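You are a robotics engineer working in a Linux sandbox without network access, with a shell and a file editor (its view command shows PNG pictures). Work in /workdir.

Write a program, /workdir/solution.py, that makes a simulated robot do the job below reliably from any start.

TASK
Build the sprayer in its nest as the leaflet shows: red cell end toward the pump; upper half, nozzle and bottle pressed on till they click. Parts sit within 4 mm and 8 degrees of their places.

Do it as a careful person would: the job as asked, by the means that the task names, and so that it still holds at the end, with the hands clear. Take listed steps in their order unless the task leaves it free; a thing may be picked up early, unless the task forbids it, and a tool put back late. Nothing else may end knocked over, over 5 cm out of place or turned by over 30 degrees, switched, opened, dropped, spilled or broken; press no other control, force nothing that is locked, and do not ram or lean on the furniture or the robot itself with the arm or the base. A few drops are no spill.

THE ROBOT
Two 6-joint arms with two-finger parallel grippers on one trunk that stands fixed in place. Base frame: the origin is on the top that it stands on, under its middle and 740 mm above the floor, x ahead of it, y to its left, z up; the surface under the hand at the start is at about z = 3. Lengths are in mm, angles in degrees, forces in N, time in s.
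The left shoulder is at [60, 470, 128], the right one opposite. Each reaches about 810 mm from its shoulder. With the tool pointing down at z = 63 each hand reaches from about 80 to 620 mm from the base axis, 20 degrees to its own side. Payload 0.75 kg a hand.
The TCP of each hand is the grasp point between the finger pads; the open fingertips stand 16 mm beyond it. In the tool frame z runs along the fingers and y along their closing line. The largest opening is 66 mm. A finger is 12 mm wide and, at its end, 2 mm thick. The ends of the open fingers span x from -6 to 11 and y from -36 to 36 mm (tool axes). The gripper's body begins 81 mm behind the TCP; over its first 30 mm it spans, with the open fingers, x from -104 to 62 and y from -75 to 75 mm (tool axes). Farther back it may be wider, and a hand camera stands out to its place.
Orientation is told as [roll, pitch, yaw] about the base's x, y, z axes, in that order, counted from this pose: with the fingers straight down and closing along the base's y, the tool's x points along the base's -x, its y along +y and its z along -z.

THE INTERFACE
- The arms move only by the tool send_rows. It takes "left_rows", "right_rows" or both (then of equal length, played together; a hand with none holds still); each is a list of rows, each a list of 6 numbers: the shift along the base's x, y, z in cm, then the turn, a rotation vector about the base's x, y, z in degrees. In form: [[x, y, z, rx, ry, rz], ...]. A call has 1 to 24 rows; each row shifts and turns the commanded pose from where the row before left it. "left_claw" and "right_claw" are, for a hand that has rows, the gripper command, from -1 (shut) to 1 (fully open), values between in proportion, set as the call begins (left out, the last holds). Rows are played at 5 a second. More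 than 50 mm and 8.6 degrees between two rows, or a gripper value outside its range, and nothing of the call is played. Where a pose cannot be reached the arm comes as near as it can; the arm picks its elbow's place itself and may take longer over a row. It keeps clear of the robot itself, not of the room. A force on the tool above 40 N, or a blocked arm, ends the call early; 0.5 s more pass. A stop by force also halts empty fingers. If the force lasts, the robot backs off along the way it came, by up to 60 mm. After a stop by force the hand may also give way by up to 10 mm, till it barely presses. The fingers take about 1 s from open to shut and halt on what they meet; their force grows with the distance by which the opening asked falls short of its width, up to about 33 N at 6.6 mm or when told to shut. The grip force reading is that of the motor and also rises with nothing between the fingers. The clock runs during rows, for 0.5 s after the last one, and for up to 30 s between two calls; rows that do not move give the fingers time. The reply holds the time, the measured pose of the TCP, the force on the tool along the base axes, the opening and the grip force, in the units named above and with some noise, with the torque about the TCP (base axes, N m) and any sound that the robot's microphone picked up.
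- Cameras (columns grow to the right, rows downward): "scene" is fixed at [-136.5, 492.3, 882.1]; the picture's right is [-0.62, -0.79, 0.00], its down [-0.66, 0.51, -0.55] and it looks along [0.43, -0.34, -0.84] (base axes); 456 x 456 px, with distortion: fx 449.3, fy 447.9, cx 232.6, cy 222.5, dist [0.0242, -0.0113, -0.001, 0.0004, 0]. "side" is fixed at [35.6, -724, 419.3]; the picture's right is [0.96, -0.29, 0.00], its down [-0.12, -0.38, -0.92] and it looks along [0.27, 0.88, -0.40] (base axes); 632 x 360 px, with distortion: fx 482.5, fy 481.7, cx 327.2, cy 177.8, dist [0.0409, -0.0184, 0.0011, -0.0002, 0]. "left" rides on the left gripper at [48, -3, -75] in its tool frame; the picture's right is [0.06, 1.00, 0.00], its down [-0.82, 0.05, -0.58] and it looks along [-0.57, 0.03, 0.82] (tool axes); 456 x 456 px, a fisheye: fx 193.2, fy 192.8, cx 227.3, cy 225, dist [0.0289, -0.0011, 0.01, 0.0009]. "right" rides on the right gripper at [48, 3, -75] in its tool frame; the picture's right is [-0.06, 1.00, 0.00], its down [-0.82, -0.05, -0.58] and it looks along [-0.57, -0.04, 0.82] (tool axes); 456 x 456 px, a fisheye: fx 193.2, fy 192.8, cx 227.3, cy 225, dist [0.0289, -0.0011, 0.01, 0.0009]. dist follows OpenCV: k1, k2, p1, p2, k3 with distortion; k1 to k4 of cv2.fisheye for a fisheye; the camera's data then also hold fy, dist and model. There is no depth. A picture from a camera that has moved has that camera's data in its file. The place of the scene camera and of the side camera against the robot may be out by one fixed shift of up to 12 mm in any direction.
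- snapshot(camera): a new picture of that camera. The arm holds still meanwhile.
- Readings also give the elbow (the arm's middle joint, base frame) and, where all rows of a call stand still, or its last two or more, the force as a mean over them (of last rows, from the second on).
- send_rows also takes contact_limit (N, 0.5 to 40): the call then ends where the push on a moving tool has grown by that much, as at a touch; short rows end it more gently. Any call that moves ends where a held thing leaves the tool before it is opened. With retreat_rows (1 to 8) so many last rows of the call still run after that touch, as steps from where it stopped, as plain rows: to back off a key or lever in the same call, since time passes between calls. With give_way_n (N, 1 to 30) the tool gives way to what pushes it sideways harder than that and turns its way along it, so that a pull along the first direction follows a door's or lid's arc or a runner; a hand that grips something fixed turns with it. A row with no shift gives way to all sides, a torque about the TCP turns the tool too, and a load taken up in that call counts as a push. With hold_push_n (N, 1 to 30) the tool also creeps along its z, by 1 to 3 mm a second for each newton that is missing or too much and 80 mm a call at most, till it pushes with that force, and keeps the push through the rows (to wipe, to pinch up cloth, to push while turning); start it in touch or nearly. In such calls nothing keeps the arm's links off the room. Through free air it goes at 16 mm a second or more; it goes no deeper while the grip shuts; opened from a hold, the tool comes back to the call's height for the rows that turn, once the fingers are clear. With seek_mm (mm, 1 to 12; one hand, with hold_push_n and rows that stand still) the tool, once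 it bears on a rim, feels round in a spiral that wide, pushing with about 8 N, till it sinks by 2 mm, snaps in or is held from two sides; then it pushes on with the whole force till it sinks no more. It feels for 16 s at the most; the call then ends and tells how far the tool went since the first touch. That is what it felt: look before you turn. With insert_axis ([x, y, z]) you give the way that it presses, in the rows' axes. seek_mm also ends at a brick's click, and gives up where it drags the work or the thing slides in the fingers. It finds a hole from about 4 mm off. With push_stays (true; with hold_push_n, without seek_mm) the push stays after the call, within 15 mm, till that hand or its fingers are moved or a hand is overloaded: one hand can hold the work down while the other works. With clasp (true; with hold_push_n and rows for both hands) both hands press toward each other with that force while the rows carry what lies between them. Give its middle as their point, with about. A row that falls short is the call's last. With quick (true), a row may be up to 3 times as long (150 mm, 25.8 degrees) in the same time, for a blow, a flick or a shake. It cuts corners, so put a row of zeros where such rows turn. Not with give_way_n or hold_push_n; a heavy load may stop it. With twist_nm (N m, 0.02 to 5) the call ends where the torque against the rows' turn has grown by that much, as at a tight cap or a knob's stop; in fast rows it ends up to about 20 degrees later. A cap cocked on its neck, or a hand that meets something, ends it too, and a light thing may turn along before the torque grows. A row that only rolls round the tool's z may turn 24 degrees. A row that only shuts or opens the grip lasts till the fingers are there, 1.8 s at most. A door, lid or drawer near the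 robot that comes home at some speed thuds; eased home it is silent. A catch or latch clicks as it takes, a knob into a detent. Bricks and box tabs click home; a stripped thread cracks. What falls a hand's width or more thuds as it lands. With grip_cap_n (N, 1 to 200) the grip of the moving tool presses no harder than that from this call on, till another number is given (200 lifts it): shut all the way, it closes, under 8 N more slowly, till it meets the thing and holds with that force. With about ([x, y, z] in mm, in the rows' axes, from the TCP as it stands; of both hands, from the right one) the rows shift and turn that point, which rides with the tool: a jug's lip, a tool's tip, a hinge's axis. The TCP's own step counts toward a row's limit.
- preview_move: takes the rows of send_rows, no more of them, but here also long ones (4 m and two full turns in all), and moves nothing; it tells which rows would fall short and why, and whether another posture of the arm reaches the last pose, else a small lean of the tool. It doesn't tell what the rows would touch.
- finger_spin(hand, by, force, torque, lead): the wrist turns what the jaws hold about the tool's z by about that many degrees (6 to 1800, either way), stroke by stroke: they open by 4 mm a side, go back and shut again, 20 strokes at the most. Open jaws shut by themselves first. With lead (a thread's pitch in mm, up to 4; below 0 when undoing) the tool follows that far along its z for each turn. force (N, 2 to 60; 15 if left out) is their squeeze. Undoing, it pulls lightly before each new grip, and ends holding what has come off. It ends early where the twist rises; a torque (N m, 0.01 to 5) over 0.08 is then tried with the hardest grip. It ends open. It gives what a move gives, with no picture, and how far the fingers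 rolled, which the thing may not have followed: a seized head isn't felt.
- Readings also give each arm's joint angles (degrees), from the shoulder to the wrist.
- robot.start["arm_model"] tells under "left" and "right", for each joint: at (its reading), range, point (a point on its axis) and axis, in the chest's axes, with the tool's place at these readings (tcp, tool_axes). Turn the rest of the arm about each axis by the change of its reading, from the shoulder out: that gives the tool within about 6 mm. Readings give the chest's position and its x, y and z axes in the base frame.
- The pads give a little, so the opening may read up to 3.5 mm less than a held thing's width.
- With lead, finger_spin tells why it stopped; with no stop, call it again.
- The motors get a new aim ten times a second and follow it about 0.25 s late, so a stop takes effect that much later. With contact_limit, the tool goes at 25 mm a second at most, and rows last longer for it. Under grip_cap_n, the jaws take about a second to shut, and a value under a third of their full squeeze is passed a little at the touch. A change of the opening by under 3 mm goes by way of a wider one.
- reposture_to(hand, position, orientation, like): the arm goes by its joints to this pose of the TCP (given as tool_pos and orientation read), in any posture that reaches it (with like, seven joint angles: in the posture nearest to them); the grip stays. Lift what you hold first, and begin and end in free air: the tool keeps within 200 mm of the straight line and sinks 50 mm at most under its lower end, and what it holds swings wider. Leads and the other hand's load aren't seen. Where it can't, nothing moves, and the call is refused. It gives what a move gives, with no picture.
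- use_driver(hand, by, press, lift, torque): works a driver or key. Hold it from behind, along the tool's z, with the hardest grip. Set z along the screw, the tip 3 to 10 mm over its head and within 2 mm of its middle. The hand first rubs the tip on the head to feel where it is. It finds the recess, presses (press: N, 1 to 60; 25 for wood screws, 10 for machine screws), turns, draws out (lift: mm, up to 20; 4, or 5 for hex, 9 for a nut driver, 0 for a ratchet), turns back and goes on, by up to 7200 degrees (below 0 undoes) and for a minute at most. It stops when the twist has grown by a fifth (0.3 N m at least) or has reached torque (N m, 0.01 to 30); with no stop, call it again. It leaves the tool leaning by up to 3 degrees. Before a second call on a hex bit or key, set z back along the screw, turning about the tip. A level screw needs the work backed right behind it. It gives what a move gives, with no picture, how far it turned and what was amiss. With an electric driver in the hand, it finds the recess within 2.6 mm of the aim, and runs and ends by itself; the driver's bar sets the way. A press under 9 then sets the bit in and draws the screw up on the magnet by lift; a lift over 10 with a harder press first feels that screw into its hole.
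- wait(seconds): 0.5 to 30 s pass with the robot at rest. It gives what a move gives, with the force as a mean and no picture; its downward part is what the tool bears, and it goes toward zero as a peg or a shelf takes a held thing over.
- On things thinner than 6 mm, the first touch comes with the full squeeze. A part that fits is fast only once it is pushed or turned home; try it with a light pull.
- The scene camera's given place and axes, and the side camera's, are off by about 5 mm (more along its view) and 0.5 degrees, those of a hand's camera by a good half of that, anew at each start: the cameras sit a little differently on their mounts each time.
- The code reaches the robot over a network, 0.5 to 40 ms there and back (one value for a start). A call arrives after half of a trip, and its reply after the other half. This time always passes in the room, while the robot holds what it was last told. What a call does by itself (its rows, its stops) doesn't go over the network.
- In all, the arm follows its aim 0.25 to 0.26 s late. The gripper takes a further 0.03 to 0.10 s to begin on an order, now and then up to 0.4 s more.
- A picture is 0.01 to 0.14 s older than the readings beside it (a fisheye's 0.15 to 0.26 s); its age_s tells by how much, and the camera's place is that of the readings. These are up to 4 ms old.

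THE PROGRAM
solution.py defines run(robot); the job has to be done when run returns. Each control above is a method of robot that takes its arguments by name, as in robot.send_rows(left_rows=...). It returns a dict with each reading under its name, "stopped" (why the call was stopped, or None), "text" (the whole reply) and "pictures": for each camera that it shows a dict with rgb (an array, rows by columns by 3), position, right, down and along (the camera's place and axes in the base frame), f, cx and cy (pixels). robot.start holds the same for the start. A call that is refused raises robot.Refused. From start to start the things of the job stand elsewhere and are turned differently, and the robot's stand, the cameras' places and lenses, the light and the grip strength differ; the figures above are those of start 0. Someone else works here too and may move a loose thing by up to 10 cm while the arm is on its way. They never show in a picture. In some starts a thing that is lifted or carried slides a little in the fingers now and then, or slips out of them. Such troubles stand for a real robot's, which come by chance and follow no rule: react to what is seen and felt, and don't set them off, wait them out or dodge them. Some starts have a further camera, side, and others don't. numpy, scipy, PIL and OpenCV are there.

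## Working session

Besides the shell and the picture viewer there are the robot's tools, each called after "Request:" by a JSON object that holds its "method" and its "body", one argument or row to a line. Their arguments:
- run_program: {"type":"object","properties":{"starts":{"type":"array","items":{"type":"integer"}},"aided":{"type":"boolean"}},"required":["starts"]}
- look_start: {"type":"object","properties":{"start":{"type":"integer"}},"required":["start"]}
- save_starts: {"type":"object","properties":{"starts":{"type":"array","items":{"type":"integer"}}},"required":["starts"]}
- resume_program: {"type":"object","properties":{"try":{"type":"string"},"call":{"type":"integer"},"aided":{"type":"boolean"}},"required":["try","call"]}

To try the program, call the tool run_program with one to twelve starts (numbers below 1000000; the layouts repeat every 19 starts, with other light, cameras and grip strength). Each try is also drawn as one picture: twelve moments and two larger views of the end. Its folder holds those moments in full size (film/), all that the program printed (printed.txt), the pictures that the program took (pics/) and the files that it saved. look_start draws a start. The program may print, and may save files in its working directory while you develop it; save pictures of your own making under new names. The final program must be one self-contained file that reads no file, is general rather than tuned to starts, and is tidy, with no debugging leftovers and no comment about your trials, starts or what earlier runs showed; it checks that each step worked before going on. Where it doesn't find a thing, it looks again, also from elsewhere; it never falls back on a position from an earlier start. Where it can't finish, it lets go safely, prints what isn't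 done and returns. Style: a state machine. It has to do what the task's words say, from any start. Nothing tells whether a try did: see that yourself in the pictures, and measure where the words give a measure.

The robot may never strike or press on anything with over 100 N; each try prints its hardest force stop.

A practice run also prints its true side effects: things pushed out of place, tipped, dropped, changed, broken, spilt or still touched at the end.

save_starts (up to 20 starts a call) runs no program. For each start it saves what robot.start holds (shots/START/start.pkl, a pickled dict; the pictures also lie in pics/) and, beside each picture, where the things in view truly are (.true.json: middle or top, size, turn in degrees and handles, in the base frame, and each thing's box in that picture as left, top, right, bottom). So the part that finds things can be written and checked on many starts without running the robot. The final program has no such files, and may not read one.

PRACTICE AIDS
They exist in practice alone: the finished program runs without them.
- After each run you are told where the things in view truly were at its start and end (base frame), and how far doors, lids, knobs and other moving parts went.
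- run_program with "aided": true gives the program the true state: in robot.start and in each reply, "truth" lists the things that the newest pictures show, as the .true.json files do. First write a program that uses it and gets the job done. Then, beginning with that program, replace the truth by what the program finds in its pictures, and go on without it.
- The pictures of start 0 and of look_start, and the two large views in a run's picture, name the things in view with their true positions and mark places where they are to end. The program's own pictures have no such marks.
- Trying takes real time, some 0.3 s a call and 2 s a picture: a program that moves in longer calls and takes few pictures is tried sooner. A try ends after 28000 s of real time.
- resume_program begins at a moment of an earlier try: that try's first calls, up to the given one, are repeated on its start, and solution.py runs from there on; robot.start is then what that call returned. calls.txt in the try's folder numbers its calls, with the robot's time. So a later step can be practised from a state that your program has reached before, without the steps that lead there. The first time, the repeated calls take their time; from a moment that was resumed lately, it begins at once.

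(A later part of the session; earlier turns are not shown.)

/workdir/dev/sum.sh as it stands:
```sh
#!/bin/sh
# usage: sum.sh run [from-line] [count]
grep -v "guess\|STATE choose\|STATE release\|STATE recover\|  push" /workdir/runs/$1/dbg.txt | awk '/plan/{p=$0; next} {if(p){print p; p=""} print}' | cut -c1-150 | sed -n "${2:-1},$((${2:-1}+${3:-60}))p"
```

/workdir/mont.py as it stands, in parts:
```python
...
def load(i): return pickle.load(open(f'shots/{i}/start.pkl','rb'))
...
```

```bash
cd /workdir; cat src/g_*.py; cat dev/devlog.py
```

```text
# ---------------------------------------------------------------- the job

class Job(Bench):
    """The state machine. Each state is a method that gives the next one, or raises Trouble."""

    PATIENCE = 8

    def __init__(self, robot):
        super().__init__(robot)
        self.thing, self.arm, self.parking = self.nest, None, None
        self.stocked = [thing for thing in self.things.values() if thing.part.stock is not None]
        self.setbacks = dict.fromkeys(self.world.things, 0)
        self.inspected, self.nudges, self.done = False, 0, False

    def run(self, state=None):
        state = state or self.take_bearings
        while state:
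            dbg('STATE', state.__name__, self.thing.name, 'call', len(self.robot.log) - 1)  #DEV
            checkpoint(self, state.__name__)  #DEV
            try:
                state = state()
            except (Trouble, self.robot.Refused) as trouble:
                print('Setback:', trouble)
                dbg('SETBACK', trouble)  #DEV
                self.setbacks[self.thing] += 1
                onward = self.recover if self.setbacks[self.thing] <= self.PATIENCE else self.give_up
                state = {self.give_up: self.withdraw, self.withdraw: None}.get(state, onward)

    # ---- where things belong

    def target(self, thing):
        housing = self.lower.pose if self.lower in self.seated and thing is not self.lower else self.nest.pose @ HOUSING_IN_NEST
        return housing @ thing.part.seat

    def offset(self, thing):
        """How far a part is from its place, along and about its own axes."""
        return gap(inv(self.target(thing)) @ thing.pose, np.eye(4)) * thing.freedom

    def sits(self, thing, aside, proud, askew):
        """Whether the pictures put a part this near to its place."""
        off = self.offset(thing)
        dbg('   offset', thing.name, off.round(1), self.robot.rel(thing.name))  #DEV
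        return norm(off[:2]) < aside and off[2] < proud and norm(off[3:]) < askew

    def latches(self):
        """The seated parts that should each have given one click."""
        return [thing for thing in self.seated if thing is self.upper or thing.part.entry is not None]

    def book(self, thing):
        """Count a part as seated."""
        self.seated.append(thing)
        if thing is self.lower:
            thing.freedom = np.array([1, 1, 0, 0, 0, 1.0])
            self.world.suppose(thing, frame((*thing.own[:2, 3], HOUSING_IN_NEST[2, 3]), (0, 0, heading(thing.own))), np.ones(6))
        if thing is self.upper:
            self.upper.known, self.lower.shape = False, CLOSED

    def unbook(self, thing):
        """Count a part as lying loose about its seat."""
        self.seated.remove(thing)
        self.world.suppose(thing, self.target(thing), np.full(6, 2))
        if thing is self.upper:
            self.lower.shape = LOWER

    def patch(self, thing, pose, margin):
        """Points that cover the ground under a thing and a margin round it."""
        low, high = thing.shape.points.min(0) - margin, thing.shape.points.max(0) + margin
        spread = [np.linspace(low[k], high[k], int((high[k] - low[k]) / 6) + 2) for k in range(3)]
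        grid = np.stack(np.meshgrid(*spread), -1).reshape(-1, 3)
        return np.unique((carry(pose, grid) * [1, 1, 0] / 6).round(), axis=0) * 6

    def in_the_way(self, thing):
        return self.relief(self.patch(thing, thing.pose, 20), [(LOWER, self.target(self.lower))]).max() > 0

    def free_places(self, thing):
        """Poses in which a part can be put down on level ground, clear of everything else; the nearest first."""
        bodies = [(other.shape, other.pose) for other in self.others(thing) + [self.nest]] + [(LOWER, self.target(self.lower))]
        spots = [carry(self.nest.own, (x, y, 0)) for x in range(-200, 261, 25) for y in range(-150, 451, 25)]
        spots.sort(key=lambda spot: norm(spot - self.nest.own[:3, 3]) + 0.5 * norm(spot - thing.pose[:3, 3]))
        aim = heading(self.target(thing))
        for spot in spots:
            if np.ptp(self.relief(spot + box(-18, 18, -18, 18, 0, 0), bodies)) < 0.5:
                for yaw in (aim, aim + 90, aim - 90, heading(thing.pose)):
                    pose = frame(spot, (0, 0, yaw)) @ thing.part.rests[0]
                    points = self.patch(thing, pose, 22)
                    ground = self.relief(points, bodies)
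                    if np.ptp(ground) < 0.5 and ground[0] < 10 and not self.intrusion(points):
                        yield raised(pose, ground[0])

    def relay(self, thing):
        """The best free place to put a part down at on its way to its seat: the cost, the way there, the pose."""
        best = 12, None, None
        for number, pose in zip(range(60), self.free_places(thing)):
            onward = self.plan(thing, pose, self.target(thing))[0] + number / 30
            if onward < best[0]:
                cost, way = self.plan(thing, thing.pose, pose)
                best = min(best, (cost + onward, way, pose), key=lambda option: option[0])
            if best[0] < 1 + number / 8:
                break
        return best

    def place_within_reach(self, arm):
        """A free place that the arm can reach with what it holds, or None."""
        poses = (pose for _, pose in zip(range(200), self.free_places(arm.held)))
        tools = ((pose, pose @ inv(arm.held.own)) for pose in poses)
        return next((pose for pose, tool in tools if arm.posture(tool, 3) is not None and self.cramped(tool) < 20), None)

    # ---- steps that several states share

    def holding(self, height, shift=(0, 0, 0)):
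        """The tool pose that has the held part at a height over its place, shifted along its own axes."""
        return raised(self.target(self.thing) @ frame(shift), height) @ inv(self.thing.own)

    def pick_up(self, way):
        self.arm = way[0]
        self.pinch(self.thing, *way)
        self.rise(self.arm)
        self.watch(self.arm)

    def rise(self, arm):
        """Lift the hand; a nozzle or bottle that is on the sprayer is first drawn off it."""
        thing = arm.held
        if thing and thing.part.entry is not None and norm(self.offset(thing)[:3]) < thing.part.free - 4:
            way = self.target(thing)[:3, :3] @ thing.part.entry
            arm.go(moved(arm.pose(), -way * (thing.part.free + self.offset(thing)[:3] @ thing.part.entry)), 3, still=2, learn=0)
        self.hover(arm, raised(arm.pose(), 10), 4, learn=0)
        self.hover(arm, raised(arm.pose(), max(70 - arm.pose()[2, 3], 0)), 15, still=2)

    def tap(self, shift, lookout=None):
        """Line the held part up over its seat and lower it till it touches."""
        arm, thing = self.arm, self.thing
        half = thing in (self.lower, self.upper)
        weight, height = (1, 1, 0.25, *[1.3 if half else 0.2] * 3), 8 if half else 7
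        arm.go(self.holding(thing.part.free, shift), 8, still=2)
        self.watch(arm, lookout)
        if half:
            arm.settle(self.holding(thing.part.free, shift), 1.5, weight)
            arm.go(moved(self.holding(0, shift), arm.sweep(height)), 5, still=2, learn=0.3)
            self.watch(arm, lookout)
        arm.settle(moved(self.holding(0, shift), arm.sweep(height)), 0.6 if half else 0.5, weight)
        arm.touch_down(16, 5)
        self.jostle()

    def bring(self):
        """Carry the held part to just over its seat."""
        self.travel(self.arm, self.holding(self.thing.part.free + 22))
        lookout = self.post_lookout(self.arm, self.target(self.thing)) if self.thing is self.upper else None
        if lookout:
            self.world.loosen(self.thing, np.full(6, 1.5))
        self.watch(self.arm, lookout)
        self.hover(self.arm, self.holding(self.thing.part.free + 9), 12, still=2)
        return lookout

    def seating(self):
        """The state that takes the held part on."""
        part = self.thing.part
        if self.parking is not None:
            return self.park
        if self.thing is self.upper:
            return self.close
        return self.push if part.entry is not None else self.slot if part.ledge else self.bed if part.drop else self.lay

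    # ---- states

    def take_bearings(self):
        """Calibrate both hand cameras on their fingers and on the nest."""
        views = {}
        for arm in self.arms:
            arm.sync()
            for _ in range(4):
                views[arm] = arm.snap()
                if self.calibrate(arm, views[arm]):
                    break
                arm.go(moved(arm.pose(), (-30, 0, 0)), still=3, opening=66)
            else:
                views[arm] = arm.snap()
        for arm in reversed(self.arms):
            inward = -np.sign(arm.pivots[0, 1])
            for y in (-130, 0, -250, 100):
                if self.orient(arm, views[arm]):
                    break
                self.travel(arm, frame((self.nest.own[0, 3] + 20 if self.nest.known else 240, inward * y, 200)) @ DOWN)
                views[arm] = arm.snap()
        if not self.nest.known:
            raise Trouble('the nest was not found')
        for thing in self.things.values():
            thing.own = self.nest.own @ frame((0, 280 * (thing in (self.lower, self.upper)), 0))
        return self.choose

    def choose(self):
        """Take the leaflet's next part; but first clear the nest, and look the inside over before it is closed."""
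        for thing in self.stocked:
            self.world.suppose(thing, self.nest.own @ thing.part.stock, (1, 1, 0.3, 0.5, 0.5, 1))
        if self.world.clicks < len(self.latches()):
            return self.press
        todo = [thing for thing in self.things.values() if thing not in self.seated]
        if not todo:
            return self.review
        self.thing, self.parking = todo[0], None
        if self.thing is self.upper and not self.inspected:
            return self.move_aside if self.upper.known and self.in_the_way(self.upper) else self.inspect
        if self.thing is self.lower and self.lower.known:
            for thing in (self.things['cell'], self.things['pump'], self.upper):
                if not thing.known or self.in_the_way(thing):
                    self.thing = thing
                    return self.move_aside if thing.known else self.find
        return self.fetch if self.thing.known else self.find

    def find(self):
        if self.search(self.thing):
            return self.choose
        print('The %s was not found.' % self.thing.name)
        return self.give_up

    def fetch(self):
        """Pick the part up for its seat."""
        thing = self.thing
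        self.stocked = [other for other in self.stocked if other is not thing]
        cost, way = self.plan(thing, thing.pose, self.target(thing))
        if cost > 5 and thing.part.entry is None and self.relay(thing)[0] + 2 < min(cost, 11):
            return self.move_aside
        if way is None:
            thing.known = False
            raise Trouble('the %s lies where no hand can take it' % thing.name)
        self.pick_up(way)
        return self.seating()

    def move_aside(self):
        """Pick the part up for a free place from which it can go on to its seat."""
        _, way, self.parking = self.relay(self.thing)
        if way is None:
            self.thing.known = False
            raise Trouble('the %s cannot be moved to a free place' % self.thing.name)
        self.pick_up(way)
        return self.park

    def park(self):
        """Put the held part down at its free place."""
        arm, thing = self.arm, self.thing

        def tool(height):
            return raised(self.parking, height) @ inv(thing.own)
        self.travel(arm, tool(30))
        self.look(arm, thing)
        arm.go(tool(8), 8, still=2)
        arm.settle(tool(7), 1.5)
        arm.touch_down(25, 3)
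        self.let_go(arm)
        return self.choose

    def lay(self):
        """Lower the lower half into the nest; where it does not go down, lift it, look and try again."""
        shift = np.zeros(3)
        self.bring()
        for _ in range(4):
            self.tap(shift)
            self.watch(self.arm)
            if self.sits(self.lower, 5, 6.5, 4):
                return self.release
            shift[:2] = np.clip(shift[:2] - 0.4 * self.offset(self.lower)[:2], -2, 2)
        raise Trouble('the lower half does not go down into the nest')

    def close(self):
        """Lower the upper half on to the lower one, under the other hand's camera.

        There is one attempt for each inspection, since lifting the half again can draw the plates out.
        """
        lookout = self.bring()
        self.inspected = False
        self.tap(np.zeros(3), lookout)
        if self.world.clicks <= 0:
            self.watch(self.arm, lookout)
            if not self.sits(self.upper, 3.2, 8, 4):
                raise Trouble('the upper half does not go down on the lower one')
        return self.release

    def bed(self):
        """Lower the cell or pump as far into its bed as the fingers can go, and let it settle."""
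        arm, part = self.arm, self.thing.part
        self.bring()
        arm.go(self.holding(part.free), 8, still=2)
        self.watch(arm)
        arm.settle(self.holding(part.free), 0.8)
        arm.go(self.holding(part.drop), 4, still=1, learn=0.3)
        self.let_go(arm, 2.5)
        return self.check

    def slot(self):
        """Set the collar or a plate into its groove: it is in when it stands lower than on the ledge beside that."""
        arm, thing = self.arm, self.thing
        beside, step = thing.part.ledge
        self.bring()
        self.tap(np.array(beside))
        on_ledge, before, shift = arm.q, arm.q, np.zeros(3)

        def height(q):
            return (arm.pose(q) @ thing.own)[2, 3]
        for _ in range(5):
            shift[2] = np.clip(height(on_ledge) - step - self.target(thing)[2, 3], -4, 4)
            self.tap(shift)
            self.watch(arm)
            proud = [height(arm.q) - height(q) + step for q in (on_ledge, before)]
            dbg('   felt', np.round(proud, 2))  #DEV
            if self.sits(thing, 3, 7, 6) and np.abs(proud).min() < 0.75:
                return self.release
            before = arm.q
            shift[:2] = np.clip(shift[:2] - 0.4 * self.offset(thing)[:2], -2, 2)
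        raise Trouble('the %s does not go down into its groove' % thing.name)

    def push(self):
        """Push the held nozzle or bottle on till it clicks."""
        arm, thing, part = self.arm, self.thing, self.thing.part

        def tool(back, height=0.0):
            return self.holding(height, -part.entry * back)
        self.travel(arm, tool(part.free, 30))
        self.watch(arm)
        self.hover(arm, tool(part.free, 10), 10, still=2)
        self.watch(arm)
        arm.settle(tool(part.free, 8), 1)
        for _ in range(3):
            arm.go(tool(part.free), 4, still=2, learn=0.3)
            self.watch(arm)
            arm.settle(tool(part.free), 0.6, (1, 1, 1, 0.4, 0.4, 0.4))
            self.sits(thing, 0, 0, 0)  #DEV
            lowest = self.world.clicks
            for back in np.linspace(part.free, 3, int(part.free / 4) + 1)[1:]:
                arm.go(tool(back), 5, still=2, learn=0.3)
                dbg('   push', self.offset(thing).round(1), arm.force.round(1))  #DEV
                lowest = min(lowest, self.world.clicks)
            way, idle = self.target(thing)[:3, :3] @ part.entry, arm.force
            for back in np.arange(1, -22, -2):
                lowest = min(lowest, self.world.clicks)
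                if self.world.clicks > lowest or (idle - arm.force) @ way > 12 or self.offset(thing)[:3] @ part.entry > 8:
                    break
                arm.go(tool(back), 30, still=3, learn=0)
                dbg('   push', self.offset(thing).round(1), arm.force.round(1))  #DEV
            self.jostle()
            if self.world.clicks > lowest:
                self.jostle(2.5)
                return self.release
        raise Trouble('the %s does not click' % thing.name)

    def release(self):
        """Let go of a part that is in its place."""
        self.let_go(self.arm)
        return self.check

    def check(self):
        """See that the part that was let go lies in its seat. A click is proof enough."""
        thing = self.thing
        self.jostle()
        self.world.suppose(thing, self.target(thing), np.full(6, 2.5 if thing is self.lower else 1.5))
        if thing is self.upper or thing.part.entry is not None:
            self.book(thing)
            return self.press if thing is self.upper else self.choose
        limits = (5, 4, 2.6) if thing is self.lower else (3.5, 3, 7)
        seen = [] if thing is self.lower else self.look(self.arm, thing)
        for turn in (0, 40, None):
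            if thing in seen and self.sits(thing, *limits):
                self.book(thing)
                return self.choose
            if turn is not None:
                seen = self.survey(carry(thing.pose, thing.shape.points.mean(0)), turn, thing)
        thing.known = thing in seen
        raise Trouble('the %s does not lie in its seat' % thing.name)

    def inspect(self):
        """See that all inner parts still lie in their seats."""
        doubted = [thing for thing in self.seated if thing is not self.lower]
        for turn, y in ((0, 10), (40, -50), (-40, 60)):
            for thing in doubted:
                self.world.suppose(thing, self.target(thing), np.full(6, 1.5))
            seen = self.survey(carry(self.lower.pose, (-35, y, 0)), turn, *doubted)
            doubted = [thing for thing in doubted if not (thing in seen and self.sits(thing, 4, 3.5, 8))]
            if not doubted:
                self.inspected = True
                return self.choose
        for self.thing in doubted:
            self.unbook(self.thing)
            self.thing.known = False
        raise Trouble('the %s has left its seat' % self.thing.name)

    def press(self):
        """Press the upper half home with shut fingertips; if a click is still missing, the last latch is done over."""
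        self.thing, before = self.upper, self.world.clicks
        holds = [spin(z=yaw) @ DOWN @ frame((-3, 0, -15.4)) for yaw in (0, 45, -45, 90, -90)]
        for point in PRESS_POINTS:
            spot = self.lower.pose @ frame(point)
            ways = [(arm, hold) for hold in holds for arm in sorted(self.arms, key=lambda arm: arm is not self.arm)
                    if arm.posture(spot @ hold, 5) is not None and not self.cramped(spot @ hold)]
            if not ways:
                continue
            self.arm, hold = ways[0]
            self.travel(self.arm, raised(spot @ hold, 25), opening=0)
            self.arm.play([], 4)
            self.jostle()
            self.look(self.arm)
            tool = self.lower.pose @ frame(point) @ hold
            self.arm.go(moved(tool, self.arm.sweep(9)), 8, still=2)
            self.arm.settle(moved(tool, self.arm.sweep(8)), 1.5)
            self.arm.touch_down(18, 16)
            self.hover(self.arm, raised(tool, 25), 8, learn=0)
            if self.world.clicks >= min(before + 1, len(self.latches())):
                return self.choose
        self.thing = self.latches()[-1]
        self.unbook(self.thing)
        raise Trouble('the %s has not clicked' % self.thing.name)

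    def review(self):
        """Look the finished sprayer over."""
        outer = [self.things['nozzle'], self.things['bottle']]
        doubted = list(outer)
        for turn in (0, 40, -40):
            self.jostle(1.5)
            for thing in outer:
                self.world.suppose(thing, self.target(thing), np.full(6, 1.5))
            seen = self.survey(carry(self.lower.pose, (-40, -30, 0)), turn, *outer)
            doubted = [thing for thing in doubted if not (thing in seen and self.sits(thing, 4, 4, 8))]
            if not doubted:
                self.done = self.sits(self.lower, 4, 1, 2.5)
                return self.withdraw if self.sits(self.lower, 1.5, 1, 2.5) or self.nudges > 1 else self.centre
        print('The %s has clicked, but is not seen in its place.' % doubted[0].name)
        return self.withdraw

    def centre(self):
        """Bring the sprayer to the middle of the nest's play, by closing the fingers where its handle belongs."""
        self.thing, self.nudges = self.lower, self.nudges + 1
        way = self.plan(self.upper, self.target(self.lower), self.target(self.lower))[1]
        if way is None:
            return self.withdraw
        arm, grip, hold = way

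        def over(height):
            return raised(self.target(self.lower), height) @ hold
        self.travel(arm, over(40), opening=grip.width + 2 * grip.room)
        self.look(arm)
        arm.go(over(14), 10, still=2)
        self.look(arm)
        arm.go(over(0), 5, still=2, learn=0.3)
        arm.settle(over(0), 0.6, (1, 1, 0.6, 0.6, 0.6, 1.2))
        arm.play([], 8, opening=grip.width - 5)
        self.let_go(arm)
        return self.choose

    def recover(self):
        """Get the hands free of whatever went wrong, and go on from what is left."""
        for arm in self.arms:
            arm.play([], 3)
            if arm.held and arm.opening < arm.grip.width - 4.2:
                self.world.suppose(arm.held, arm.held.pose, np.ones(6))
                arm.held.known, arm.held = False, None
            if arm.held and self.world.clicks > len(self.latches()):
                return self.release
            if arm.pose()[2, 3] < 65:
                self.rise(arm)
        if not self.nest.known:
            return self.take_bearings
        if not (self.arm and self.arm.held):
            return self.choose
        afresh = self.setbacks[self.thing] % 3 == 0 or self.thing is self.upper and not self.inspected
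        if afresh and self.parking is None:
            self.parking = self.place_within_reach(self.arm)
            if self.thing is self.lower:
                self.things['cell'].known = self.things['pump'].known = False
        return self.seating()

    def give_up(self):
        """Put down what is held."""
        for arm in self.arms:
            if arm.held and self.world.clicks <= len(self.latches()):
                self.rise(arm)
                self.arm, self.thing, self.parking = arm, arm.held, self.place_within_reach(arm)
                if self.parking is not None:
                    self.park()
        return self.withdraw

    def withdraw(self):
        """Say what is not done, let go and take both hands away."""
        todo = [name for name, thing in self.things.items() if thing not in self.seated]
        print('The sprayer is built.' if self.done else 'Not done: ' + (', '.join(todo) or 'not all parts hold or sit well'))
        for arm in self.arms:
            if arm.held:
                arm.touch_down(120, 3)
                self.let_go(arm)
        for arm in self.arms:
            self.send_home(arm)
        return None

import pickle, os, time, glob, sys, traceback
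np.set_printoptions(precision=2, suppress=True, linewidth=200)
DBG = [None]
def dbg(*a):
    if DBG[0] is None: print(*a)
    elif DBG[0]: print(*a, file=DBG[0]); DBG[0].flush()
class Log:
    def __init__(s, robot):
        s._r = robot; s.start = robot.start; s.Refused = robot.Refused; s.log = [('start', {}, s._strip(robot.start))]; s.marks = {}; s.cps = {}
    def _strip(s, r):
        r = dict(r); r['pictures'] = {c: dict(p) for c, p in r.get('pictures', {}).items()}; return r
    def __getattr__(s, name):
        def f(**kw):
            r = getattr(s._r, name)(**kw); s.log.append((name, kw, s._strip(r))); return r
        return f
    def note(s, view): s.marks[len(s.log) - 1] = (view.marks, view.pose.copy())
    def truth(s, name=None):
        T = {}
        for l in s.log:
            for t in (l[2] or {}).get('truth', []): T[t['name']] = t
        return T if name is None else T.get(TRUE[name])
    def rel(s, name):
        x = s.truth(name)
        return '' if not x else ('T %s %s %s %s' % (x['centre'], x['yaw'], x['tilt'], x['foot_top_z'])).replace('.0', '')
    def save(s):
        pickle.dump(s.log, open('log.pkl', 'wb')); pickle.dump(s.marks, open('marks.pkl', 'wb')); pickle.dump(s.cps, open('cps.pkl', 'wb'))
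TRUE = {'lower half': 'lower housing half', 'upper half': 'upper housing half', 'cell': 'purple battery cell', 'pump': 'sprayer pump', 'collar': 'flanged bottle collar', 'muzzle plate': 'muzzle plate', 'switch panel': 'black-keyed switch panel', 'nozzle': 'spray nozzle', 'bottle': 'sprayer bottle'}
ARMKEYS = ('q', 'aim', 'sag', 'error', 'mount', 'told_mount', 'opening', 'force')
def _enc(b, v):
    if isinstance(v, Thing): return ('T', v.name)
    if isinstance(v, Arm): return ('A', v.side)
    if isinstance(v, list): return ('L', [_enc(b, x) for x in v])
    if isinstance(v, dict): return ('D', [(_enc(b, k), _enc(b, x)) for k, x in v.items()])
    return ('V', v.copy() if isinstance(v, np.ndarray) else v)
def _dec(b, e):
    k, v = e
    if k == 'T': return next(t for t in b.world.things if t.name == v)
    if k == 'A': return next(a for a in b.arms if a.side == v)
    if k == 'L': return [_dec(b, x) for x in v]
    if k == 'D': return {_dec(b, p): _dec(b, q) for p, q in v}
    return v
def checkpoint(b, tag):
    if not hasattr(b.robot, 'cps'): return
    b.robot.cps[len(b.robot.log) - 1] = dict(tag=tag, cov=b.world.cov.copy(), clicks=b.world.clicks,
        things=[_enc(b, {k: v for k, v in t.__dict__.items() if k not in ('shape', 'part', 'slot')}) for t in b.world.things], closed=b.lower.shape is CLOSED,
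        job=_enc(b, {k: v for k, v in b.__dict__.items() if k not in ('robot', 'world', 'arms', 'things')}),
        arms=[({k: getattr(a, k) for k in ARMKEYS}, a.held and (a.held.name, dict(a.grip.__dict__))) for a in b.arms])
def restore(b, d):
    b.world.cov = d['cov'].copy(); b.world.clicks = d['clicks']; b.__dict__.update(_dec(b, d['job']))
    for t, e in zip(b.world.things, d['things']): t.__dict__.update(_dec(b, e))
    b.lower.shape = CLOSED if d['closed'] else LOWER
    for a, (v, held) in zip(b.arms, d['arms']):
        a.__dict__.update(v); a.fingers.shape = finger_shape(a.opening)
        if held: a.held = b.things[held[0]]; a.grip = Grip((0, 0, 0), 1); a.grip.__dict__.update(held[1]); a.grip.point = np.array(a.grip.point)
    return getattr(b, d['tag'])
def true_pose(name, x):
    c = np.array(x['centre'], float); yaw = x['yaw']
    if 'half' in name: return frame((c[0], c[1], 20.6 if 'lower' in name else 0), (0, 0, yaw + 90)) @ frame((58.5, 0, 0)) @ spin(y=-2.45 if 'lower' in name else 0)
    if name == 'cell': return frame(c, (0, 0, yaw + 90))
    if name == 'pump': return frame(c, (0, 0, yaw)) @ frame((-17, 0, 0))
RESUME = None
def run(robot):
    robot = Log(robot); DBG[0] = open('dbg.txt', 'w'); t0 = time.time(); c0 = time.process_time()
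    try:
        state = None
        if RESUME:
            d = glob.glob('/workdir/runs/' + RESUME[0])[0]; now = robot.start; old = pickle.load(open(d + '/log.pkl', 'rb')); robot.start = old[0][2]
            robot.log = old[:RESUME[1] + 1]; job = Job(robot); state = restore(job, pickle.load(open(d + '/cps.pkl', 'rb'))[RESUME[1]])
        else: job = Job(robot)
        (experiment(job) if 'experiment' in globals() else job.run(state))
    except Exception:
        dbg(traceback.format_exc()); print(traceback.format_exc()[-300:])
    finally:
        dbg('END calls', len(robot.log), 'real', round(time.time() - t0), 'cpu', round(time.process_time() - c0)); robot.save()
```

```bash
cd /workdir; dev/sum.sh 044_start32 1 70
```

```text
STATE take_bearings nest call 0
   orient right 0.58 0.99 0.47 [179.58 -21.41]
   orient left 0.34 1.0 0.16 [175.74 -21.84]
STATE find lower half call 4
   look 7 l nest 0.73/0.79
STATE find cell call 7
   look 10 r nest 0.98/0.53
STATE move_aside cell call 10
   plan cell 0.2 left [0 0 0] 9 lean 1
   look 14 l nest 0.86/0.35 cell 0.85/1.00
   look 16 l nest 0.90/0.28 cell 0.89/1.00
   settle 2 [ 0.5 -0.3  2.  -0.4 -1.9  0.1]
SETBACK the left hand bears on something
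STATE move_aside cell call 23
   plan cell 5.5 right [-9  0  0] 9 lean 13
   look 26 l nest 0.93/0.53 cell 0.86/0.95
   look 28 l nest 0.95/0.41 cell 0.90/0.95
   settle 0 [ 0.5  0.2  0.6 -0.2  0.6 -0.2]
SETBACK the left hand bears on something
STATE move_aside cell call 34
   plan cell 2.9 right [0 0 0] 9 lean 2
   look 37 r nest 0.92/0.49 cell 0.82/0.97
   look 39 r nest 0.94/0.33 cell 0.95/0.95
   settle 2 [ 0.4  0.6  2.  -0.2 -0.4  0.1]
SETBACK the right hand bears on something
STATE move_aside cell call 46
   plan cell 2.7 right [0 0 0] 9 lean 1
   look 49 r nest 0.92/0.35 cell 0.98/1.00
   look 51 r nest 0.96/0.25 cell 0.92/1.00
   settle 0 [-0.5  0.5 -0.6 -0.3 -0.1 -0.1]
SETBACK the right hand bears on something
STATE move_aside cell call 57
   plan cell 4.6 right [0 0 0] 9 lean 8
   look 61 l nest 0.92/0.52 cell 0.97/0.97
   look 63 l nest 0.96/0.42 cell 0.98/0.97
   settle 2 [ 0.2 -0.6  2.1 -0.5 -0.6 -0.1]
SETBACK the left hand bears on something
STATE move_aside cell call 70
   plan cell 4.3 right [0 0 0] 9 lean 8
   look 73 l nest 0.87/0.35 cell 0.87/1.00
   look 75 l nest 0.87/0.28 cell 0.91/1.00
   settle 0 [-0.5  0.8  0.6 -0.1  0.2  0.1]
SETBACK the left hand bears on something
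STATE move_aside cell call 80
   plan cell 4.8 left [0 0 0] 9 lean 12
   look 82 l nest 0.87/0.47 cell 1.00/1.00
   look 84 l nest 0.90/0.32 cell 1.00/1.00
   settle 2 [-0.9 -0.   0.8 -0.1 -0.1  0. ]
SETBACK the left hand bears on something
STATE move_aside cell call 91
   plan cell 4.2 right [0 0 0] 9 lean 8
   look 95 r nest 0.93/0.52 cell 1.00/1.00
   look 97 r nest 0.93/0.42 cell 1.00/0.97
   settle 2 [-0.   0.3  1.2 -0.1 -0.1 -0.2]
SETBACK the right hand bears on something
STATE move_aside cell call 104
   plan cell 4.6 right [0 0 0] 9 lean 2
   look 107 r nest 0.89/0.34 cell 0.92/1.00
   look 109 r nest 0.91/0.24 cell 0.95/1.00
   settle 3 [-0.5 -0.8 -0.8 -0.5  0.3 -0. ]
SETBACK the right hand bears on something
STATE give_up cell call 114
STATE withdraw cell call 114
END calls 118 real 170 cpu 45
```

```bash
cd /workdir; for s in 31 33 35 36; do echo == $s; grep -v "guess" runs/044_start$s/dbg.txt | grep -B7 "bears on" | cut -c1-140 | head -24; done
```

```text
== 31
   settle 3 [-0.4  0.1  3.  -0.7  1.1  0. ]
   settle 4 [-0.  -0.3 -2.3  0.1 -0.   0.1]
   gripped switch panel 5.0 [-0.4  0.5  2.  -0.1 -0.3 -0.1]
   look 267 l nest 0.84/0.23 lower half 0.81/0.28 switch panel 0.97/0.57
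STATE slot switch panel call 267
   look 269 l nest 0.97/0.12 lower half 0.77/0.49 switch panel 0.85/0.61
   look 272 l nest 1.00/0.10 lower half 0.87/0.41 switch panel 0.84/0.59
SETBACK the left hand bears on something
== 33
   settle 2 [ 1.  -0.4  1.8  0.  -1.4  0.1]
   settle 2 [ 0.4 -1.1  0.8 -0.4 -0.5 -0.3]
   gripped switch panel 4.9 [-0.3 -0.9 -0.7  0.5 -0.1  0.1]
   look 412 l nest 0.97/0.30 lower half 0.55/0.36 switch panel 1.00/0.56
STATE slot switch panel call 412
   look 414 l nest 0.94/0.19 lower half 0.49/0.51 switch panel 0.97/0.59
   look 417 l nest 1.00/0.09 lower half 0.40/0.40 switch panel 0.94/0.59
SETBACK the left hand bears on something
STATE recover switch panel call 421
STATE slot switch panel call 425
   look 427 l nest 1.00/0.12 lower half 0.44/0.51 switch panel 1.00/0.57
   look 430 l nest 0.86/0.09 lower half 0.43/0.42 switch panel 1.00/0.57
SETBACK the left hand bears on something
--
   settle 1 [-0.  -0.6  1.9  0.3 -0.6 -0. ]
   settle 3 [ 0.9  0.5 -0.5 -0.2 -0.5 -0.3]
   gripped switch panel 5.1 [-1.4  0.5  0.6  0.3 -0.5  0.2]
   look 563 l nest 0.94/0.32 lower half 0.59/0.36 switch panel 0.91/0.59
STATE slot switch panel call 563
   look 565 l nest 0.96/0.20 lower half 0.72/0.54 switch panel 0.77/0.57
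   look 568 l nest 1.00/0.09 lower half 0.78/0.41 switch panel 0.90/0.57
SETBACK the left hand bears on something
== 35
STATE choose cell call 220
STATE fetch cell call 220
   plan cell 0.2 left [0 0 0] 9 lean 4
   widened cell 0 (0.5079365079365079, 1.0)
   look 223 l nest 0.83/0.26 lower half 0.83/0.62 cell 0.73/1.00
   look 225 l nest 0.87/0.18 lower half 0.82/0.56 cell 0.87/1.00
   settle 0 [-0.6  0.5 -1.7  0.1 -0.3  0.2]
SETBACK the left hand bears on something
== 36
   settle 4 [-0.7  0.6  1.6  1.1  0.  -0. ]
   settle 2 [-0.1  0.1 -0.4 -0.7  0.   0.2]
   gripped switch panel 4.9 [-0.1  0.7  0.3  0.5  0.  -0.1]
   look 297 l nest 0.92/0.29 lower half 0.44/0.35 switch panel 0.97/0.57
STATE slot switch panel call 297
   look 299 l nest 0.94/0.12 lower half 0.45/0.48 switch panel 0.87/0.56
   look 302 l nest 1.00/0.09 lower half 0.47/0.39 switch panel 0.91/0.59
SETBACK the left hand bears on something
```

```bash
cd /workdir; cat dev/calls.py; python dev/calls.py 044_start32 14 34 | cut -c1-220; python - <<'E'
import pickle
L=pickle.load(open('/workdir/runs/044_start32/log.pkl','rb'))
for i in (0,14,16,20,26,30,37,49,61,95,109):
    for t in L[i][2].get('truth',[]):
        if 'cell' in t['name'] or 'nest' in t['name'] or 'pump' in t['name']: print(i,t['name'],t['centre'],t['yaw'],t['tilt'],t.get('foot_top_z'))
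E
```

```text
import sys,pickle,glob,numpy as np
np.set_printoptions(precision=1,suppress=True,linewidth=200)
L=pickle.load(open(glob.glob(f'/workdir/runs/{sys.argv[1]}*')[0]+'/log.pkl','rb'))
for i in range(int(sys.argv[2]),int(sys.argv[3])):
    n,kw,r=L[i]
    if n!='send_rows': print(i,n); continue
    s='left' if 'left_rows' in kw else 'right'; R=np.array(kw[s+'_rows']); 
    print(i,s[0],len(R),(R.sum(0)*[10,10,10,1,1,1]),'->',np.array(r[s+'_tool_pos']),np.array(r[s+'_joint angles'])[[0,1,3,4,5,6]],'F',np.array(r[s+'_wrist_force']),r[s+'_opening'],r.get('heard') or '',(r['stopped'] or '')[:60])
14 snapshot
15 l 4 [  1.8   4.5 -27.3  -0.3  -1.2   0.9] -> [172.5  42.1  40.4] [  74.8   25.2   91.3    1.2   65.6 -107. ] F [ 0.7 -0.8  2.3] 31.8  
16 snapshot
17 l 2 [-3.4  0.1 10.7 -0.7  0.8 -0.2] -> [170.2  43.8  40.1] [  74.8   25.2   91.4    1.6   66.2 -107. ] F [ 2.  -4.8 -1.8] 31.8  
18 l 2 [ 0.9 -3.3  1.9 -1.1 -0.3  0. ] -> [170.2  41.   40.7] [  74.8   25.    91.6    1.9   65.1 -107.3] F [ 2.3 -6.3 -2.3] 31.8  
19 l 4 [  1.8   2.3 -25.7   1.3  -1.8   0.3] -> [171.5  40.   31.7] [  75.4   25.5   92.7    0.1   62.7 -105.7] F [-0.1 -0.6 15.5] 32.7  
20 l 3 [0. 0. 0. 0. 0. 0.] -> [171.5  40.1  31.7] [  75.4   25.5   92.7    0.    62.6 -105.7] F [ 0.4  0.  14.5] 32.4  
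21 l 3 [ 1.2 -4.9 27.3 -1.9 -0.5 -0.5] -> [171.4  41.3  38.3] [  75.5   24.9   92.3   -0.2   63.9 -105.6] F [ 0.4 -0.9 -4.1] 32.1  
22 l 5 [-1.3  2.  29.2  0.2  0.3  0. ] -> [170.1  42.4  68.5] [  75.5   22.4   90.     0.    69.  -105.9] F [-0.5  0.1 -4.1] 32.1  
23 r 3 [0. 0. 0. 0. 0. 0.] -> [ 248.4 -371.1  173.1] [ 26.5 -28.3 127.4   1.4  79.1  27.5] F [1.8 0.6 0.9] 66.0  
24 l 24 [  5.6   0.2  26.6  -0.6   3.1 159.7] -> [175.4  40.5  99.5] [74.9 20.4 86.8  0.1 73.5 52.8] F [-0.7  3.7 -4.5] 32.1  
25 l 6 [  1.2   2.4 -42.1   1.7   0.6  20.9] -> [175.7  39.8  68.7] [74.9 22.5 89.8  0.  68.3 73.8] F [ 0.3 -0.9  2.4] 32.1  
26 snapshot
27 l 4 [  0.5   0.9 -26.1   0.6   0.7  -0.8] -> [176.8  41.1  41.9] [74.7 25.2 91.   0.2 65.5 73. ] F [ 0.3 -1.6  3.9] 32.1  
28 snapshot
29 l 4 [  0.9  -0.1 -14.1  -0.2   0.6  -0. ] -> [178.   40.5  31.6] [74.4 26.2 91.5  0.6 64.1 72.5] F [-0.3  0.9 11.8] 32.3  
30 l 2 [-0.1  0.3 -1.7 -0.2 -0.   0. ] -> [178.   40.2  31.7] [74.4 26.1 91.6  0.6 63.8 72.5] F [-0.4  1.2 16.5] 33.0  
31 l 3 [0. 0. 0. 0. 0. 0.] -> [178.   40.3  31.7] [74.4 26.1 91.7  0.6 63.8 72.4] F [-1.2  1.1 17.3] 32.6  
32 l 3 [ 1.3 -5.  27.9 -1.8 -0.5 -0.1] -> [178.1  40.8  38.5] [74.2 25.5 91.2  1.  64.9 72. ] F [ 0.2 -3.2 -3.7] 32.0  
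33 l 5 [-1.3  1.2 29.2  0.   0.3 -0.3] -> [177.5  41.9  66.6] [74.2 23.2 89.2  1.1 69.4 71.6] F [-0.4 -0.6 -4.1] 32.0  
0 sprayer pump [119.0, -49.0, 20.0] -68.0 0 [8.0, 32.0]
0 purple battery cell [172.0, 33.0, 15.0] 86.0 0 [8.0, 22.0]
14 sprayer pump [119.0, -49.0, 20.0] -68.0 0 [8.0, 32.0]
14 purple battery cell [172.0, 33.0, 15.0] 86.0 0 [8.0, 22.0]
16 sprayer pump [119.0, -49.0, 20.0] -68.0 0 [8.0, 32.0]
16 purple battery cell [172.0, 33.0, 15.0] 86.0 0 [8.0, 22.0]
20 sprayer pump [119.0, -49.0, 20.0] -68.0 0 [8.0, 32.0]
20 purple battery cell [172.0, 33.0, 15.0] 86.0 0 [8.0, 22.0]
26 sprayer pump [119.0, -49.0, 20.0] -68.0 0 [8.0, 32.0]
26 purple battery cell [172.0, 33.0, 15.0] 86.0 0 [8.0, 22.0]
30 sprayer pump [119.0, -49.0, 20.0] -68.0 0 [8.0, 32.0]
30 purple battery cell [172.0, 33.0, 15.0] 86.0 0 [8.0, 22.0]
37 sprayer pump [119.0, -49.0, 20.0] -68.0 0 [8.0, 32.0]
37 purple battery cell [172.0, 33.0, 15.0] 86.0 0 [8.0, 22.0]
49 sprayer pump [119.0, -49.0, 20.0] -68.0 0 [8.0, 32.0]
49 purple battery cell [172.0, 33.0, 15.0] 86.0 0 [8.0, 22.0]
61 sprayer pump [119.0, -49.0, 20.0] -68.0 0 [8.0, 32.0]
61 purple battery cell [172.0, 33.0, 15.0] 86.0 0 [8.0, 22.0]
95 sprayer pump [119.0, -49.0, 20.0] -68.0 0 [8.0, 32.0]
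95 purple battery cell [172.0, 33.0, 15.0] 86.0 0 [8.0, 22.0]
109 sprayer pump [119.0, -49.0, 20.0] -68.0 0 [8.0, 32.0]
109 purple battery cell [172.0, 33.0, 15.0] 86.0 0 [8.0, 22.0]
```

```bash
cd /workdir; python dev/show.py 044_start32 14,16,37,39 sc=1.2 n=2; cat dev/show.py
```

```text
import sys
exec(open('/workdir/dev/use.py').read())
def load(run):
    d=glob.glob(f'/workdir/runs/{run}*')[0]
    return pickle.load(open(d+'/log.pkl','rb')), pickle.load(open(d+'/marks.pkl','rb'))
def pic(L,M,i,sc=1.5,crop=(60,345,70,390),m=True,g=1.0):
    p=list(L[i][2]['pictures'].values())[0]; v=View(p)
    if i in M and m: v.marks=M[i][0]
    im=marks(v,sc,crop,g,raw=p['rgb'].astype(float)); cv2.putText(im,str(i),(3,14),0,.5,(0,255,255),1); return im
if __name__=='__main__':
    L,M=load(sys.argv[1]); ids=[int(a) for a in sys.argv[2].split(',')]
    kw=dict(a.split('=') for a in sys.argv[3:]); kw={k:eval(v) for k,v in kw.items()}; n=kw.pop('n',3)
    ims=[pic(L,M,i,**kw) for i in ids]
    while len(ims)%n and len(ims)>n: ims.append(0*ims[0])
    cv2.imwrite('/workdir/v.png',np.vstack([np.hstack(ims[i:i+n]) for i in range(0,len(ims),n)]))
```

View /workdir/v.png

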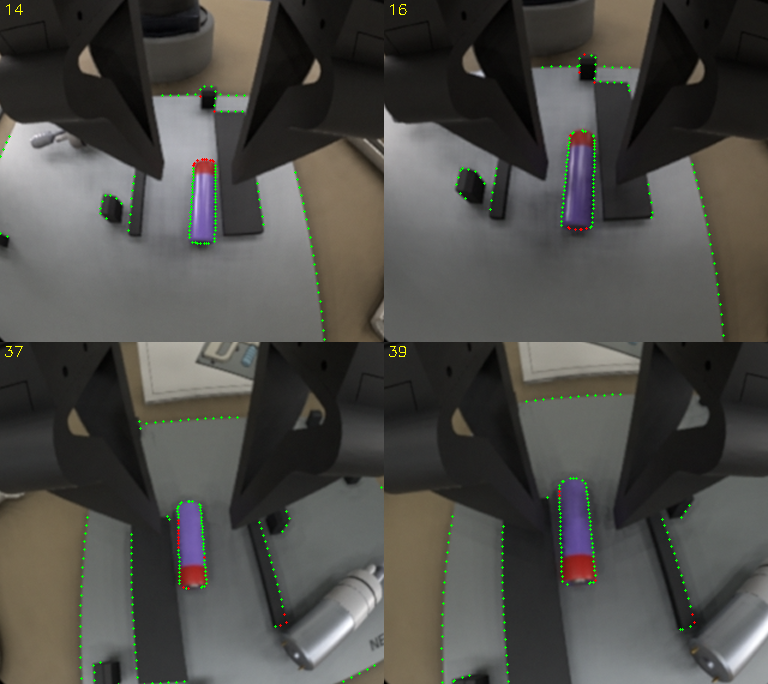

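```bash
cd /workdir; python dev/calls.py 044_start31 268 284 | cut -c1-200; python dev/calls.py 044_start33 413 424 | cut -c1-200;  python dev/calls.py 044_start36 298 310 | cut -c1-200
```

```text
268 l 20 [112.  146.   11.3   2.4  -5.  -91.1] -> [398.   77.1  84.4] [49.2 34.8 66.   0.1 78.2 47.1] F [0.1 0.7 2.9] 5.0  
269 snapshot
270 l 4 [ -1.9  -0.5 -11.9  -0.7   0.8  -0.3] -> [395.6  76.1  73.3] [49.2 35.2 67.4  0.9 76.6 46.5] F [0.6 0.  2.5] 5.0  
271 l 4 [  0.3 -10.   -6.6  -0.5  -0.4  -0. ] -> [396.9  71.5  64.7] [49.4 36.5 66.8  1.  75.7 46.7] F [-5.6  6.   2.6] 5.0  
272 snapshot
273 l 2 [ 0.7 -2.5 -2.7 -0.6 -0.1 -0.5] -> [397.7  69.1  64.5] [49.5 36.8 66.4  1.2 75.5 46.6] F [-6.1  7.4  7.6] 5.0  
274 l 2 [-0.2  0.3 -3.   0.2  0.2 -0. ] -> [397.6  67.8  64.5] [49.5 36.8 66.5  1.2 75.1 46.6] F [-4.   4.2 10.6] 5.1  
275 l 2 [ 0.1  2.8 -1.3  0.9  0.  -0.1] -> [397.5  68.   64.6] [49.5 36.8 66.4  1.2 75.3 46.1] F [-5.1  6.8  8.2] 5.1  
276 l 2 [-0.3  0.7 -1.8  0.3  0.2  0.4] -> [397.4  68.2  64.4] [49.6 36.8 66.3  0.9 75.4 46.3] F [-4.4  6.4  9.1] 5.0  
277 l 2 [ 0.3  0.9 -1.5  0.3 -0.   0.2] -> [397.4  68.3  64.4] [49.7 36.8 66.3  0.7 75.4 46.8] F [-2.3  3.  13. ] 5.0  
278 l 2 [ 0.3  0.6 -2.   0.3  0.  -0. ] -> [397.5  68.3  64.3] [49.7 37.  66.2  0.7 75.6 46.9] F [-5.4  7.2 14. ] 5.0  
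279 l 3 [0. 0. 0. 0. 0. 0.] -> [397.4  68.3  64.3] [49.7 37.  66.1  0.7 75.6 46.9] F [-6.   7.5 13.4] 5.0  
280 l 3 [ 2.5 -2.9 30.8 -1.8 -1.5  0. ] -> [398.4  68.   69.1] [49.8 37.  65.2  0.4 76.7 46.9] F [ 3.4 -3.5 -0.9] 5.0  
281 l 3 [ 0.6 -0.7 -2.6  0.1  0.1  0. ] -> [398.6  67.3  71. ] [49.8 37.  64.8  0.4 77.1 46.9] F [-1.9  4.  -2.2] 5.0  
282 r 3 [0. 0. 0. 0. 0. 0.] -> [ 243.6 -372.1  174.9] [ 25.4 -28.9 127.6   2.8  80.2  26.7] F [ 2.1  0.5 -0.3] 65.9  
283 l 3 [-3.9 10.5 10.6  0.7  1.7 -0. ] -> [395.7  75.7  75.7] [49.2 36.3 65.1  1.1 79.2 46.2] F [ 5.  -6.5 -2.6] 5.0  
413 l 10 [112.7 152.6  -7.8   3.1   0.8  -0.7] -> [301.  123.8  80.7] [57.4 17.5 95.4 -5.1 67.8 54.2] F [-0.1 -0.4  0.8] 4.9  
414 snapshot
415 l 4 [ -2.4  -1.3 -13.3  -0.1   1.4  -0.2] -> [298.1 121.1  67.1] [57.4 18.9 95.9 -3.8 66.2 53.1] F [-0.4 -0.6  2.1] 4.9  
416 l 4 [ 1.5 -9.3 -6.6 -0.2 -0.6 -0.1] -> [299.3 116.4  58.7] [57.7 20.7 94.9 -4.2 66.  53.8] F [-2.9  6.1  2.7] 4.9  
417 snapshot
418 l 2 [-1.  -0.9 -4.8  0.1  0.5  0.3] -> [299.6 115.1  58.2] [57.6 20.8 94.8 -3.9 65.8 54. ] F [-3.5  5.2  7. ] 4.9  
419 l 2 [-0.   0.  -1.5  0.1  0.1 -0.4] -> [299.6 114.6  58.1] [57.7 20.9 94.7 -3.9 65.7 53.8] F [-4.4  5.8 11.7] 4.9  
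420 l 2 [ 0.9  0.7 -1.   0.3 -0.2 -0.2] -> [299.8 113.8  57.9] [57.7 20.9 94.6 -3.9 65.7 53.7] F [-4.5  6.5 12.5] 4.9  
421 l 2 [-0.7  2.  -1.9  0.7  0.3  0.4] -> [300.  113.1  58. ] [57.8 21.1 94.4 -4.2 65.9 53.9] F [-5.   5.5 13.1] 4.9  
422 l 3 [0. 0. 0. 0. 0. 0.] -> [300.1 112.8  58. ] [57.9 21.2 94.3 -4.2 65.9 53.9] F [-3.7  5.  12.8] 4.9  
423 l 3 [ 3.1 -4.6 25.8 -1.9 -1.3  0.1] -> [299.9 113.1  62.3] [57.9 21.  93.7 -4.1 67.1 53.9] F [ 0.2 -1.6 -4.1] 4.9  
298 l 10 [107.7 147.9  -6.8   0.7   1.4  -0.2] -> [399.9 130.9  80.5] [45.5 29.7 75.6 -1.4 77.5 46.2] F [ 0.3 -0.3  2.1] 4.9  
299 snapshot
300 l 4 [ -0.4   0.2 -11.9   0.2   0.8  -0.3] -> [398.8 130.5  68.9] [45.5 30.8 76.  -1.  76.7 45.9] F [-0.7 -0.4  1.9] 4.9  
301 l 4 [ 1.2 -8.7 -6.2 -0.2 -0.7 -0.2] -> [400.4 127.2  62. ] [45.8 31.9 75.6 -1.4 76.  46.2] F [-4.4  5.8  1.8] 4.9  
302 snapshot
303 l 2 [-0.8 -1.3 -5.7 -0.1  0.6 -0.2] -> [400.5 126.1  61.5] [45.8 31.9 75.5 -1.4 75.8 46.1] F [-5.6  7.4  7. ] 4.9  
304 l 2 [-0.1 -0.4 -1.8 -0.   0.1  0. ] -> [400.9 125.2  61.5] [45.8 32.  75.5 -1.3 75.6 46.1] F [-6.3  7.2 10.8] 4.9  
305 l 2 [-0.3  0.1 -2.1  0.1  0.2  0. ] -> [401.3 124.   61.3] [45.7 32.1 75.3 -0.9 75.6 46.1] F [-5.9  7.8 12.8] 4.9  
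306 l 2 [-1.8  1.9 -2.5  0.7  0.7 -0.2] -> [401.2 123.8  61.3] [45.7 32.2 75.2 -0.7 75.7 46.1] F [-4.3  5.4 13.4] 4.9  
307 l 3 [0. 0. 0. 0. 0. 0.] -> [401.1 123.8  61.3] [45.7 32.2 75.1 -0.7 75.8 46.1] F [-3.8  5.6 13.7] 4.9  
308 l 3 [ 3.2 -3.3 29.2 -1.8 -1.8  0. ] -> [399.1 123.5  63.6] [45.9 32.3 74.5 -0.6 76.9 45.8] F [ 1.5 -0.8 -2.9] 4.9  
309 l 3 [-0.8  0.8 -1.9  0.5  0.4  0. ] -> [398.4 124.6  64.7] [45.9 32.3 74.4 -0.7 77.5 46. ] F [ 0.  -0.5 -4. ] 4.9  
```

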